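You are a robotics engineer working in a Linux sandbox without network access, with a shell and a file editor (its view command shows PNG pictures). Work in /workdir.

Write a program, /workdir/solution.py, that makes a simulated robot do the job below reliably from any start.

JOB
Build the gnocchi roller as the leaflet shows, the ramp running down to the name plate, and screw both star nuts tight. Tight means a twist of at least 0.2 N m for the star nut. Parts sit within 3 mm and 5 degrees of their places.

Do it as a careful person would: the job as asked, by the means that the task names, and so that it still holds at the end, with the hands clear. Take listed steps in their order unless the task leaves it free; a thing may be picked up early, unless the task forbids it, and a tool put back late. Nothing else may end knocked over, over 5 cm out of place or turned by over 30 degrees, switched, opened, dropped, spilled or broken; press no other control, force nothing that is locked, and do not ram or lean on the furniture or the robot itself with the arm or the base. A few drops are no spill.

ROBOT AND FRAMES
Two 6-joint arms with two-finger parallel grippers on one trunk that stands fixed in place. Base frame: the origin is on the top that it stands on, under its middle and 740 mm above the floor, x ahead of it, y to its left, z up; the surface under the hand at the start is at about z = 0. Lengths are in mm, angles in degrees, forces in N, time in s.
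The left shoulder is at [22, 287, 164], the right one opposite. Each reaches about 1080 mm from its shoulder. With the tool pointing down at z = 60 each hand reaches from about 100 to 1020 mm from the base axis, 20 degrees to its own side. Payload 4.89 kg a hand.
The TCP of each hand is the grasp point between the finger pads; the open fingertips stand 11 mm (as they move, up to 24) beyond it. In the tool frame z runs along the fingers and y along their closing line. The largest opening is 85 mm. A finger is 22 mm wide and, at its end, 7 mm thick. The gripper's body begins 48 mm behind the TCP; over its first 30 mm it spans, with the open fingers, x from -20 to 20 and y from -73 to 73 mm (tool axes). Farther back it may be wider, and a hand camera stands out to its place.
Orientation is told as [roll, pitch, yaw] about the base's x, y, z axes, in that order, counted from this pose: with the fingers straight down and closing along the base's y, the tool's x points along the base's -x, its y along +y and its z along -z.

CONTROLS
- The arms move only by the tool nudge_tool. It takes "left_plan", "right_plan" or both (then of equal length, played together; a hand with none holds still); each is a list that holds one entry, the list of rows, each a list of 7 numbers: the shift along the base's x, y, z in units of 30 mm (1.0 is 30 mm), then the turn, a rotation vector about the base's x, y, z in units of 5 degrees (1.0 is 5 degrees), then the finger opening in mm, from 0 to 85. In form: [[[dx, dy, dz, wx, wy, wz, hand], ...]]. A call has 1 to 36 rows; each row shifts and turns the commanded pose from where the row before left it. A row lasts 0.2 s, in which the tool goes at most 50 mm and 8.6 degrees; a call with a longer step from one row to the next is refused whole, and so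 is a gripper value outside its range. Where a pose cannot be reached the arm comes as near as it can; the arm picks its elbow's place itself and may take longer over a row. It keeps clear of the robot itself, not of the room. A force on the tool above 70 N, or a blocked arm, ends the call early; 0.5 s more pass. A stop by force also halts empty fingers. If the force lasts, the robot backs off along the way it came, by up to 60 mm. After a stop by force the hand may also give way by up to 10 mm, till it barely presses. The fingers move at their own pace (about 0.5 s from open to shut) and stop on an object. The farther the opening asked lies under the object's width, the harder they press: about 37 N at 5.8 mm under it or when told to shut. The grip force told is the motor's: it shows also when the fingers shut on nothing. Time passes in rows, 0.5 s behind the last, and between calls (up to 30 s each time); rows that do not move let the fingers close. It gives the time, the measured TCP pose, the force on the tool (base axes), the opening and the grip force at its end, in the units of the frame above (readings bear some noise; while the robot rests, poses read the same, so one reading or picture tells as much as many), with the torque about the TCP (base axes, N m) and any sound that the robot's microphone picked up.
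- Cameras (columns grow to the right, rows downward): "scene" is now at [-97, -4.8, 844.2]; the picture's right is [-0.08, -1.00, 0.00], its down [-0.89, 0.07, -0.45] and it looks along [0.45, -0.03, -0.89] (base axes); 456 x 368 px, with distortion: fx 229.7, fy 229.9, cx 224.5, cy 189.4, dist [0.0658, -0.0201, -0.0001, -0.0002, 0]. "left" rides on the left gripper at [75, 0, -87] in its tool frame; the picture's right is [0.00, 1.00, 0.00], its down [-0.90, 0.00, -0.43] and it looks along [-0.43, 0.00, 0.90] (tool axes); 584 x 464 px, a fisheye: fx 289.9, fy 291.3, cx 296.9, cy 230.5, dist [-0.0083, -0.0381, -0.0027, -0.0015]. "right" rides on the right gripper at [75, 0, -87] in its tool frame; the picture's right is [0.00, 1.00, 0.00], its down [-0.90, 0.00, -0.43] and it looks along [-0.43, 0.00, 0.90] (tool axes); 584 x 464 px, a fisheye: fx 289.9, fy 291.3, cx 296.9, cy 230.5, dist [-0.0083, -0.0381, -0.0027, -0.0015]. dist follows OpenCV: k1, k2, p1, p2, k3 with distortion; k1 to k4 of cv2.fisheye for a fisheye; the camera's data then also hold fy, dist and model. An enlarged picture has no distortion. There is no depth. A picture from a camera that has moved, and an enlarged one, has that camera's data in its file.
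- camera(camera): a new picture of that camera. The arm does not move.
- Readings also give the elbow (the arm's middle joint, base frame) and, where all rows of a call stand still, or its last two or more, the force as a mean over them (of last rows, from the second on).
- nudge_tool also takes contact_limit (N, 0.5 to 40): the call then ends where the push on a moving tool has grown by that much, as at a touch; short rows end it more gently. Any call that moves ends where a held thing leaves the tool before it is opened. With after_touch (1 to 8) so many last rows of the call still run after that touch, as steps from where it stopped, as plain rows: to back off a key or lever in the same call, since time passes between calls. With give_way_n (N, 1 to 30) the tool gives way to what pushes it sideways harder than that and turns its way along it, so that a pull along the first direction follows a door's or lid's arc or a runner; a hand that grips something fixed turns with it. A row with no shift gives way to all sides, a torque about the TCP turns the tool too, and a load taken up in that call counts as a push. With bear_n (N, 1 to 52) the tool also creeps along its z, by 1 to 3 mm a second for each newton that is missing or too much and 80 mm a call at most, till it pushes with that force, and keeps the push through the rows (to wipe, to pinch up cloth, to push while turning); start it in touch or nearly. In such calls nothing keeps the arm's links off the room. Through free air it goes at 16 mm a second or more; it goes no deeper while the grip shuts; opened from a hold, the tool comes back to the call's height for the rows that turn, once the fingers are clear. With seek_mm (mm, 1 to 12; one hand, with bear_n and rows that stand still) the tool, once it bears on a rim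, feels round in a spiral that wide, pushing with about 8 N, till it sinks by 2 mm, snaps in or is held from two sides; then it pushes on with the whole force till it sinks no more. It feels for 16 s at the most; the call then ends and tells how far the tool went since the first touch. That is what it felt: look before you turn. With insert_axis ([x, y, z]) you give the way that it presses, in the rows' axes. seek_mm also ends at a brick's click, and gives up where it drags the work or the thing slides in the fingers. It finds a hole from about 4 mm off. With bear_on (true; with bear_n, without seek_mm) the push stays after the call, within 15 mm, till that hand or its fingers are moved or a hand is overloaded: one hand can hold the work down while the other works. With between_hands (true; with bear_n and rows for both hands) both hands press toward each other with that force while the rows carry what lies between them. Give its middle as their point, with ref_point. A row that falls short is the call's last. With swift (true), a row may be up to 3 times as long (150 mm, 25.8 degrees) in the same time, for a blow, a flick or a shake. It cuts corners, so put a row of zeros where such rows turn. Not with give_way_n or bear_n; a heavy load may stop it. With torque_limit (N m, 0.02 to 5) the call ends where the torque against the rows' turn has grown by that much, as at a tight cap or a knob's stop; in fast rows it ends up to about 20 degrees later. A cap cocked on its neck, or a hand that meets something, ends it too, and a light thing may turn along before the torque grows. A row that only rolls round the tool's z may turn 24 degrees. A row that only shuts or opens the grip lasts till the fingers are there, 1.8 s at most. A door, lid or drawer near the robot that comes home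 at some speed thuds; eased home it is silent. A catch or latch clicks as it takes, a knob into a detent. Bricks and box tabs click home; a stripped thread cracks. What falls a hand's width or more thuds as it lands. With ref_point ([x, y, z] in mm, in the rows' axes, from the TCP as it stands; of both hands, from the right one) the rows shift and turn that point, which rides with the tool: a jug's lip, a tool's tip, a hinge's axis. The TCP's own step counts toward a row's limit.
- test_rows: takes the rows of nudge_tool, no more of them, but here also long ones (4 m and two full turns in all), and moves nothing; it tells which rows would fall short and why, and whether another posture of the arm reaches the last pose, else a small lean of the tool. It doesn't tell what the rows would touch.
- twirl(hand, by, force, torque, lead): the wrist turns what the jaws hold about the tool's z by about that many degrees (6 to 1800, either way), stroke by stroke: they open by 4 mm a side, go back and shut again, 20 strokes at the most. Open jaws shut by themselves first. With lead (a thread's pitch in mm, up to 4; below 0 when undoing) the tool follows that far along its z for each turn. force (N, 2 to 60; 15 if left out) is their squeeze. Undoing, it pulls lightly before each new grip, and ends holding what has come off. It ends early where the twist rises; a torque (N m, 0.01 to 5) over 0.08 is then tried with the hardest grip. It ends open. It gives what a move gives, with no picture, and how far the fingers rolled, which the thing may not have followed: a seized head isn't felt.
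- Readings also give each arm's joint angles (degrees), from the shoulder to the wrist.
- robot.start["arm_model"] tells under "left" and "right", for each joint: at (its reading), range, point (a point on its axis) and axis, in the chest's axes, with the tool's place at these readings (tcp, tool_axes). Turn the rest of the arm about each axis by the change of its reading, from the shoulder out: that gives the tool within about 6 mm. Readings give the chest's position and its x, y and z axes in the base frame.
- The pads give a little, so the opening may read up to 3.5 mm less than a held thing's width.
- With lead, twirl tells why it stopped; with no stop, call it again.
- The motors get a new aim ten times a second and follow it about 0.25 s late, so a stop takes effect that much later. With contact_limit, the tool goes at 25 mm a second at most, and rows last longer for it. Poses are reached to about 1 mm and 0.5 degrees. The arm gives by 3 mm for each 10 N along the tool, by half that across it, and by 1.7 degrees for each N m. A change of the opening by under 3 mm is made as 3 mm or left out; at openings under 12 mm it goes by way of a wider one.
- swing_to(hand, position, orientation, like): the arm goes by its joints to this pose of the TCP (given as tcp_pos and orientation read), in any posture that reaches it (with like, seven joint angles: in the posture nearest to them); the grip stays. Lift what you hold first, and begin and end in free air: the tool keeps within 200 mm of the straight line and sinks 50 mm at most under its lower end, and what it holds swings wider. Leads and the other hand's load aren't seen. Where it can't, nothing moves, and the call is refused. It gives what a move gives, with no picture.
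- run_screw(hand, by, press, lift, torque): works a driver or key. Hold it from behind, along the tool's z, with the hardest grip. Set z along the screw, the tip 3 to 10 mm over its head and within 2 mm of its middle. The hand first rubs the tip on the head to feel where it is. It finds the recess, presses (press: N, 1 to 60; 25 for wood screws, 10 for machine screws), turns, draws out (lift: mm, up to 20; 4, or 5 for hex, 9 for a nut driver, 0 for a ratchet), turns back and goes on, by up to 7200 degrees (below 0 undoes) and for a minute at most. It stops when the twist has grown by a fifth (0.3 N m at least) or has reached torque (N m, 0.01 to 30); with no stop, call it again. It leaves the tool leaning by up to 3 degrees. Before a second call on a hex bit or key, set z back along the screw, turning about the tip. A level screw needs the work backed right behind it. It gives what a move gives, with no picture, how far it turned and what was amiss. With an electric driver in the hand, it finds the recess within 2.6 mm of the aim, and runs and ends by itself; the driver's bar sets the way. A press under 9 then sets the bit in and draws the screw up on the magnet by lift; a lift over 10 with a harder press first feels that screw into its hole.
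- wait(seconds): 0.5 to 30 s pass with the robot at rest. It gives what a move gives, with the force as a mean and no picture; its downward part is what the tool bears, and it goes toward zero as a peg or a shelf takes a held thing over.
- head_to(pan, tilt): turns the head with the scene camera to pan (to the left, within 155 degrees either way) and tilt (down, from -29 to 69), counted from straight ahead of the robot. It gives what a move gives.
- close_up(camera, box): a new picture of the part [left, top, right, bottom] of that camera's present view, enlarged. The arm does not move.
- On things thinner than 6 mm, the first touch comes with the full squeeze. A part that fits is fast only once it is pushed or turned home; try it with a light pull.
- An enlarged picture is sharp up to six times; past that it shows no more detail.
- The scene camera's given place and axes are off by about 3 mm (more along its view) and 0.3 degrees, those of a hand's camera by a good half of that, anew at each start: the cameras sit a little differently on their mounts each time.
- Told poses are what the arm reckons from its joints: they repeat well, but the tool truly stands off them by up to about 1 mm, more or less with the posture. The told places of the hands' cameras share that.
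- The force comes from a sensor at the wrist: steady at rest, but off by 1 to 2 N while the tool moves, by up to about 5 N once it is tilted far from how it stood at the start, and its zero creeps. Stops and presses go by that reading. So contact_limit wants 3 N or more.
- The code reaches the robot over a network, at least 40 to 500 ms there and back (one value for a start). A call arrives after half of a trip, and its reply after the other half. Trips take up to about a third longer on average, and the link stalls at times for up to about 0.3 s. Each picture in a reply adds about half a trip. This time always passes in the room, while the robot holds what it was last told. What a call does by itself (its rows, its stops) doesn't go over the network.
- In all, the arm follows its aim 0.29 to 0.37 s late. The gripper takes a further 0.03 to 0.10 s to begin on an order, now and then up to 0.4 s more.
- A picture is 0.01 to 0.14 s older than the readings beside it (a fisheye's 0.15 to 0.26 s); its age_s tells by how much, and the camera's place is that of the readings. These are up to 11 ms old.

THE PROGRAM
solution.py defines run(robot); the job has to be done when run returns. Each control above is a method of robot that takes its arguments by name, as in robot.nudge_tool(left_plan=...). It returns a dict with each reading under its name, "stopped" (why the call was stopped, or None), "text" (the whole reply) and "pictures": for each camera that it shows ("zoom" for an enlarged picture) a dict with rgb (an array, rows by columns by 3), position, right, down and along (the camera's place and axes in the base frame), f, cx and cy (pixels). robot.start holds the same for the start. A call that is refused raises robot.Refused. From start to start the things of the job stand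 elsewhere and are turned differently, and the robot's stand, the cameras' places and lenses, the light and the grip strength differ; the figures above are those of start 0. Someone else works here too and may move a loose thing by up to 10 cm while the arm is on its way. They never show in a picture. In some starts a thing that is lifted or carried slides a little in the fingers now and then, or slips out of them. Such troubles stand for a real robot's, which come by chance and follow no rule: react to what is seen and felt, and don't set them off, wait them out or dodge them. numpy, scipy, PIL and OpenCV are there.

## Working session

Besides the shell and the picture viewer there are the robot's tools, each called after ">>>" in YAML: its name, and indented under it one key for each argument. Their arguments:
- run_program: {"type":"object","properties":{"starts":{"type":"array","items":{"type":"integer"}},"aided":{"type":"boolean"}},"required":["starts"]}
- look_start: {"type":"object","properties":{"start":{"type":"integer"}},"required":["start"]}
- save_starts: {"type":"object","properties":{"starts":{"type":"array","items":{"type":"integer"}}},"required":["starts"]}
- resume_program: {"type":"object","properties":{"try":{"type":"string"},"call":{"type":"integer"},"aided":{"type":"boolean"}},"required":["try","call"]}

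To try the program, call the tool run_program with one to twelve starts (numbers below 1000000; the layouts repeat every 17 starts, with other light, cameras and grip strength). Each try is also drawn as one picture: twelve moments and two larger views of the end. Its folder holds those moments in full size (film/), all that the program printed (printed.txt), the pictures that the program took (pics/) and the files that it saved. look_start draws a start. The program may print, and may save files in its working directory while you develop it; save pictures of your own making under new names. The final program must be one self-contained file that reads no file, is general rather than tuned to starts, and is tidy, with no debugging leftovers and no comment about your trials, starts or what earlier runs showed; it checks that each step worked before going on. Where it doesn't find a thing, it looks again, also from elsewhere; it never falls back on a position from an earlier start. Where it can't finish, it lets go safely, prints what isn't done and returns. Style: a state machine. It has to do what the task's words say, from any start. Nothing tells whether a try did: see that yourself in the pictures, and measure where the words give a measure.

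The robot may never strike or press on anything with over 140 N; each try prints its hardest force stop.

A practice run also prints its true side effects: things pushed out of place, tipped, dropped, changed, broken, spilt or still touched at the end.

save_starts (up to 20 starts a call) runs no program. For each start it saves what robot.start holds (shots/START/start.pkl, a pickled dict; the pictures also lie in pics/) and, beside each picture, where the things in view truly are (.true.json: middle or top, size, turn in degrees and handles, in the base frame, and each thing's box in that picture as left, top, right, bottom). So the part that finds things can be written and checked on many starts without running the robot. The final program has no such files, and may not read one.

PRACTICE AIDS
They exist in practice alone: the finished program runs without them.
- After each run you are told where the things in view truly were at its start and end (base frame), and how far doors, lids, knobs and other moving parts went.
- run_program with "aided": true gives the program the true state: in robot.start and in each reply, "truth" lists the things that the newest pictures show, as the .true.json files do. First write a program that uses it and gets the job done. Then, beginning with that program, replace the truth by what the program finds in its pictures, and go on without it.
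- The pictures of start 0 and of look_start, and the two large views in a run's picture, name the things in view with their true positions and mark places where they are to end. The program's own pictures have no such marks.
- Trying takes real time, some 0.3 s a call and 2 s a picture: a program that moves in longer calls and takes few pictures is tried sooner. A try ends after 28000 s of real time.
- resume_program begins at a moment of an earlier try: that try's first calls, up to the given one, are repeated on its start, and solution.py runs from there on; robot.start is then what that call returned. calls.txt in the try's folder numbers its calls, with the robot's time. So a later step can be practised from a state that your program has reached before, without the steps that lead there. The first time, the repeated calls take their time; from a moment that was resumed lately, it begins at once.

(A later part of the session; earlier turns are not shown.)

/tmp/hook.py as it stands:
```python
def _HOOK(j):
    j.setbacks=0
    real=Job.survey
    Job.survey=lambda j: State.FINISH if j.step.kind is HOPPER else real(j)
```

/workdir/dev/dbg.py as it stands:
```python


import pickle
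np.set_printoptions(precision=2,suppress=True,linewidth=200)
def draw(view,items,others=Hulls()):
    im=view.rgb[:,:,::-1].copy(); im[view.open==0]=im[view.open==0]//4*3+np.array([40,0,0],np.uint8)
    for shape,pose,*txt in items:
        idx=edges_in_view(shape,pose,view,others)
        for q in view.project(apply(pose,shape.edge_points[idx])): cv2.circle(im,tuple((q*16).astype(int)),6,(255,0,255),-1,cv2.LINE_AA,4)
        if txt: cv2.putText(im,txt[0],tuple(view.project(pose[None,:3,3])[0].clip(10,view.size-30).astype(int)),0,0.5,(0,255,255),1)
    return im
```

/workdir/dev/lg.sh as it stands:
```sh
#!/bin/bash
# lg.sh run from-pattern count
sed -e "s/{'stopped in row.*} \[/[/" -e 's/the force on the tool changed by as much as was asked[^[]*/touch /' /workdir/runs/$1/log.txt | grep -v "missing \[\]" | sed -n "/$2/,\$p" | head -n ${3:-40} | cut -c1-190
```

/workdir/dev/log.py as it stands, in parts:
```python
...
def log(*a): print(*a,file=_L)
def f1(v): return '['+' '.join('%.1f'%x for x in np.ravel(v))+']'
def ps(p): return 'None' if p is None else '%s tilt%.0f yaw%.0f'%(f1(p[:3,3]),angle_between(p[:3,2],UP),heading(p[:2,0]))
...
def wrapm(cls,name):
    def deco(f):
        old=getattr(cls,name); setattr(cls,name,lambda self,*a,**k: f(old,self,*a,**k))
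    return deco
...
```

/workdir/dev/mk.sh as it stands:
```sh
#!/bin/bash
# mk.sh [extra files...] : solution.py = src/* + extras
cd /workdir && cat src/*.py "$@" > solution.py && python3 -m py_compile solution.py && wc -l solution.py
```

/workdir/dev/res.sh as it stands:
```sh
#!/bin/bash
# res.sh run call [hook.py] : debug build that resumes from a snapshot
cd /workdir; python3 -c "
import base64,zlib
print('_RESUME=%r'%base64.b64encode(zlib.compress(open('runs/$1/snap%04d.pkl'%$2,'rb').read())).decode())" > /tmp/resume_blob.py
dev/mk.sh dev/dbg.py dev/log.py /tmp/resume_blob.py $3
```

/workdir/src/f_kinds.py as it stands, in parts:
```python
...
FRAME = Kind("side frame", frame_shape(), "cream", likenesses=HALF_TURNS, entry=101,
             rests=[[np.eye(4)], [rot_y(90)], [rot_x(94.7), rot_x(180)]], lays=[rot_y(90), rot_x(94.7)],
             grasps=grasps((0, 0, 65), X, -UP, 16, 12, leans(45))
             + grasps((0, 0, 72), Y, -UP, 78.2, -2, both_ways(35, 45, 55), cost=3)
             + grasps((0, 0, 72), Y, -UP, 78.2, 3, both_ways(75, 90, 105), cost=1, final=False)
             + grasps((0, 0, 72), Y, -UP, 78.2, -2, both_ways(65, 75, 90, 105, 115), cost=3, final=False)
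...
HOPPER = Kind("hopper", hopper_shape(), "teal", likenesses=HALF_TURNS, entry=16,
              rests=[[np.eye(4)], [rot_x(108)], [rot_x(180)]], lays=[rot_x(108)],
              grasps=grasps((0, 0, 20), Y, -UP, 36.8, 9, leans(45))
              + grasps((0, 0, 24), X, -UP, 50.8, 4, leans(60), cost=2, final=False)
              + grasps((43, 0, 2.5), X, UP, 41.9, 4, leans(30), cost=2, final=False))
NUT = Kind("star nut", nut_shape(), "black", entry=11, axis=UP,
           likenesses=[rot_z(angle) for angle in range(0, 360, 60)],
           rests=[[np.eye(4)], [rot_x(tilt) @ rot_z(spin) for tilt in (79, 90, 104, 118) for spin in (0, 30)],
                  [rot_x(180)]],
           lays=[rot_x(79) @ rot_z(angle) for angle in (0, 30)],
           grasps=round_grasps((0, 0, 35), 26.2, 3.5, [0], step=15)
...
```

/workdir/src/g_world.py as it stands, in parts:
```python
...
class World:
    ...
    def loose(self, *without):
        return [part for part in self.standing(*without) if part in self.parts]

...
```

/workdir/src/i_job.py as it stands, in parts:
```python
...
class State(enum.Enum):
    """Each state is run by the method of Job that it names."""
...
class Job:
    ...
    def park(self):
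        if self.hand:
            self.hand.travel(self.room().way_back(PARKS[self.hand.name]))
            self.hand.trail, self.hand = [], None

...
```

>>> resume_program:
  try: "019_start40"
  call: 208

```text
start 40: the program ran to its end; ended at 1537 s after 452 calls; force stops 0; side effects: none; picture: runs/022_start40/film.png
truly, at the start (base frame, mm): gnocchi roller base middle [430.0, 20.0, 61.0], turned 90.0 degrees; ridged ramp middle [390.0, -180.0, 28.0], turned -90.0 degrees; side frame middle [380.0, -325.0, 59.0], turned 90.0 degrees; side frame middle [380.0, -255.0, 59.0], turned 90.0 degrees; plain roller middle [392.0, 230.0, 34.0], turned -179.0 degrees; crank roller middle [426.0, 323.0, 30.0], turned -179.0 degrees; hopper middle [545.0, -310.0, 33.0], turned -103.0 degrees; dough pusher middle [518.0, 165.0, 30.0], turned -67.0 degrees; star nut middle [544.0, -151.0, 29.0], turned 170.0 degrees; star nut middle [537.0, 253.0, 29.0], turned -68.0 degrees; roller board middle [432.0, 301.0, 10.0], turned 91.0 degrees; side frame board middle [450.0, -250.0, 19.0], turned 90.0 degrees; gnocchi roller leaflet middle [175.0, 15.0, 133.0], turned 91.0 degrees
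truly, at the end (base frame, mm): gnocchi roller base middle [430.0, 20.0, 61.0], turned 90.0 degrees; ridged ramp middle [450.0, 20.0, 32.0], turned 89.0 degrees; side frame middle [415.0, 68.0, 63.0], turned -90.0 degrees; side frame middle [415.0, -30.0, 63.0], turned 90.0 degrees; plain roller middle [397.0, 19.0, 85.0], turned 90.0 degrees; crank roller middle [437.0, 45.0, 68.0], turned 90.0 degrees; hopper middle [415.0, 20.0, 122.0], turned -90.0 degrees; dough pusher middle [414.0, 21.0, 141.0], turned -90.0 degrees; star nut middle [415.0, -29.0, 131.0], turned -112.0 degrees; star nut middle [415.0, 69.0, 131.0], turned 11.0 degrees
Setback in APPROACH: there is no clear way
The second side frame is in place.
The plain roller is in place.
The crank roller is in place.
The hopper is in place.
The first star nut is in place.
The second star nut is in place.
Setback in CARRY: stopped in row 5 (left hand): the held thing left the tool; the commanded pose is now the measured one
Setback in CARRY: stopped in row 7 (right hand): the held thing left the tool; the commanded pose is now the measured one
The dough pusher is in place.
The gnocchi roller is built.
```

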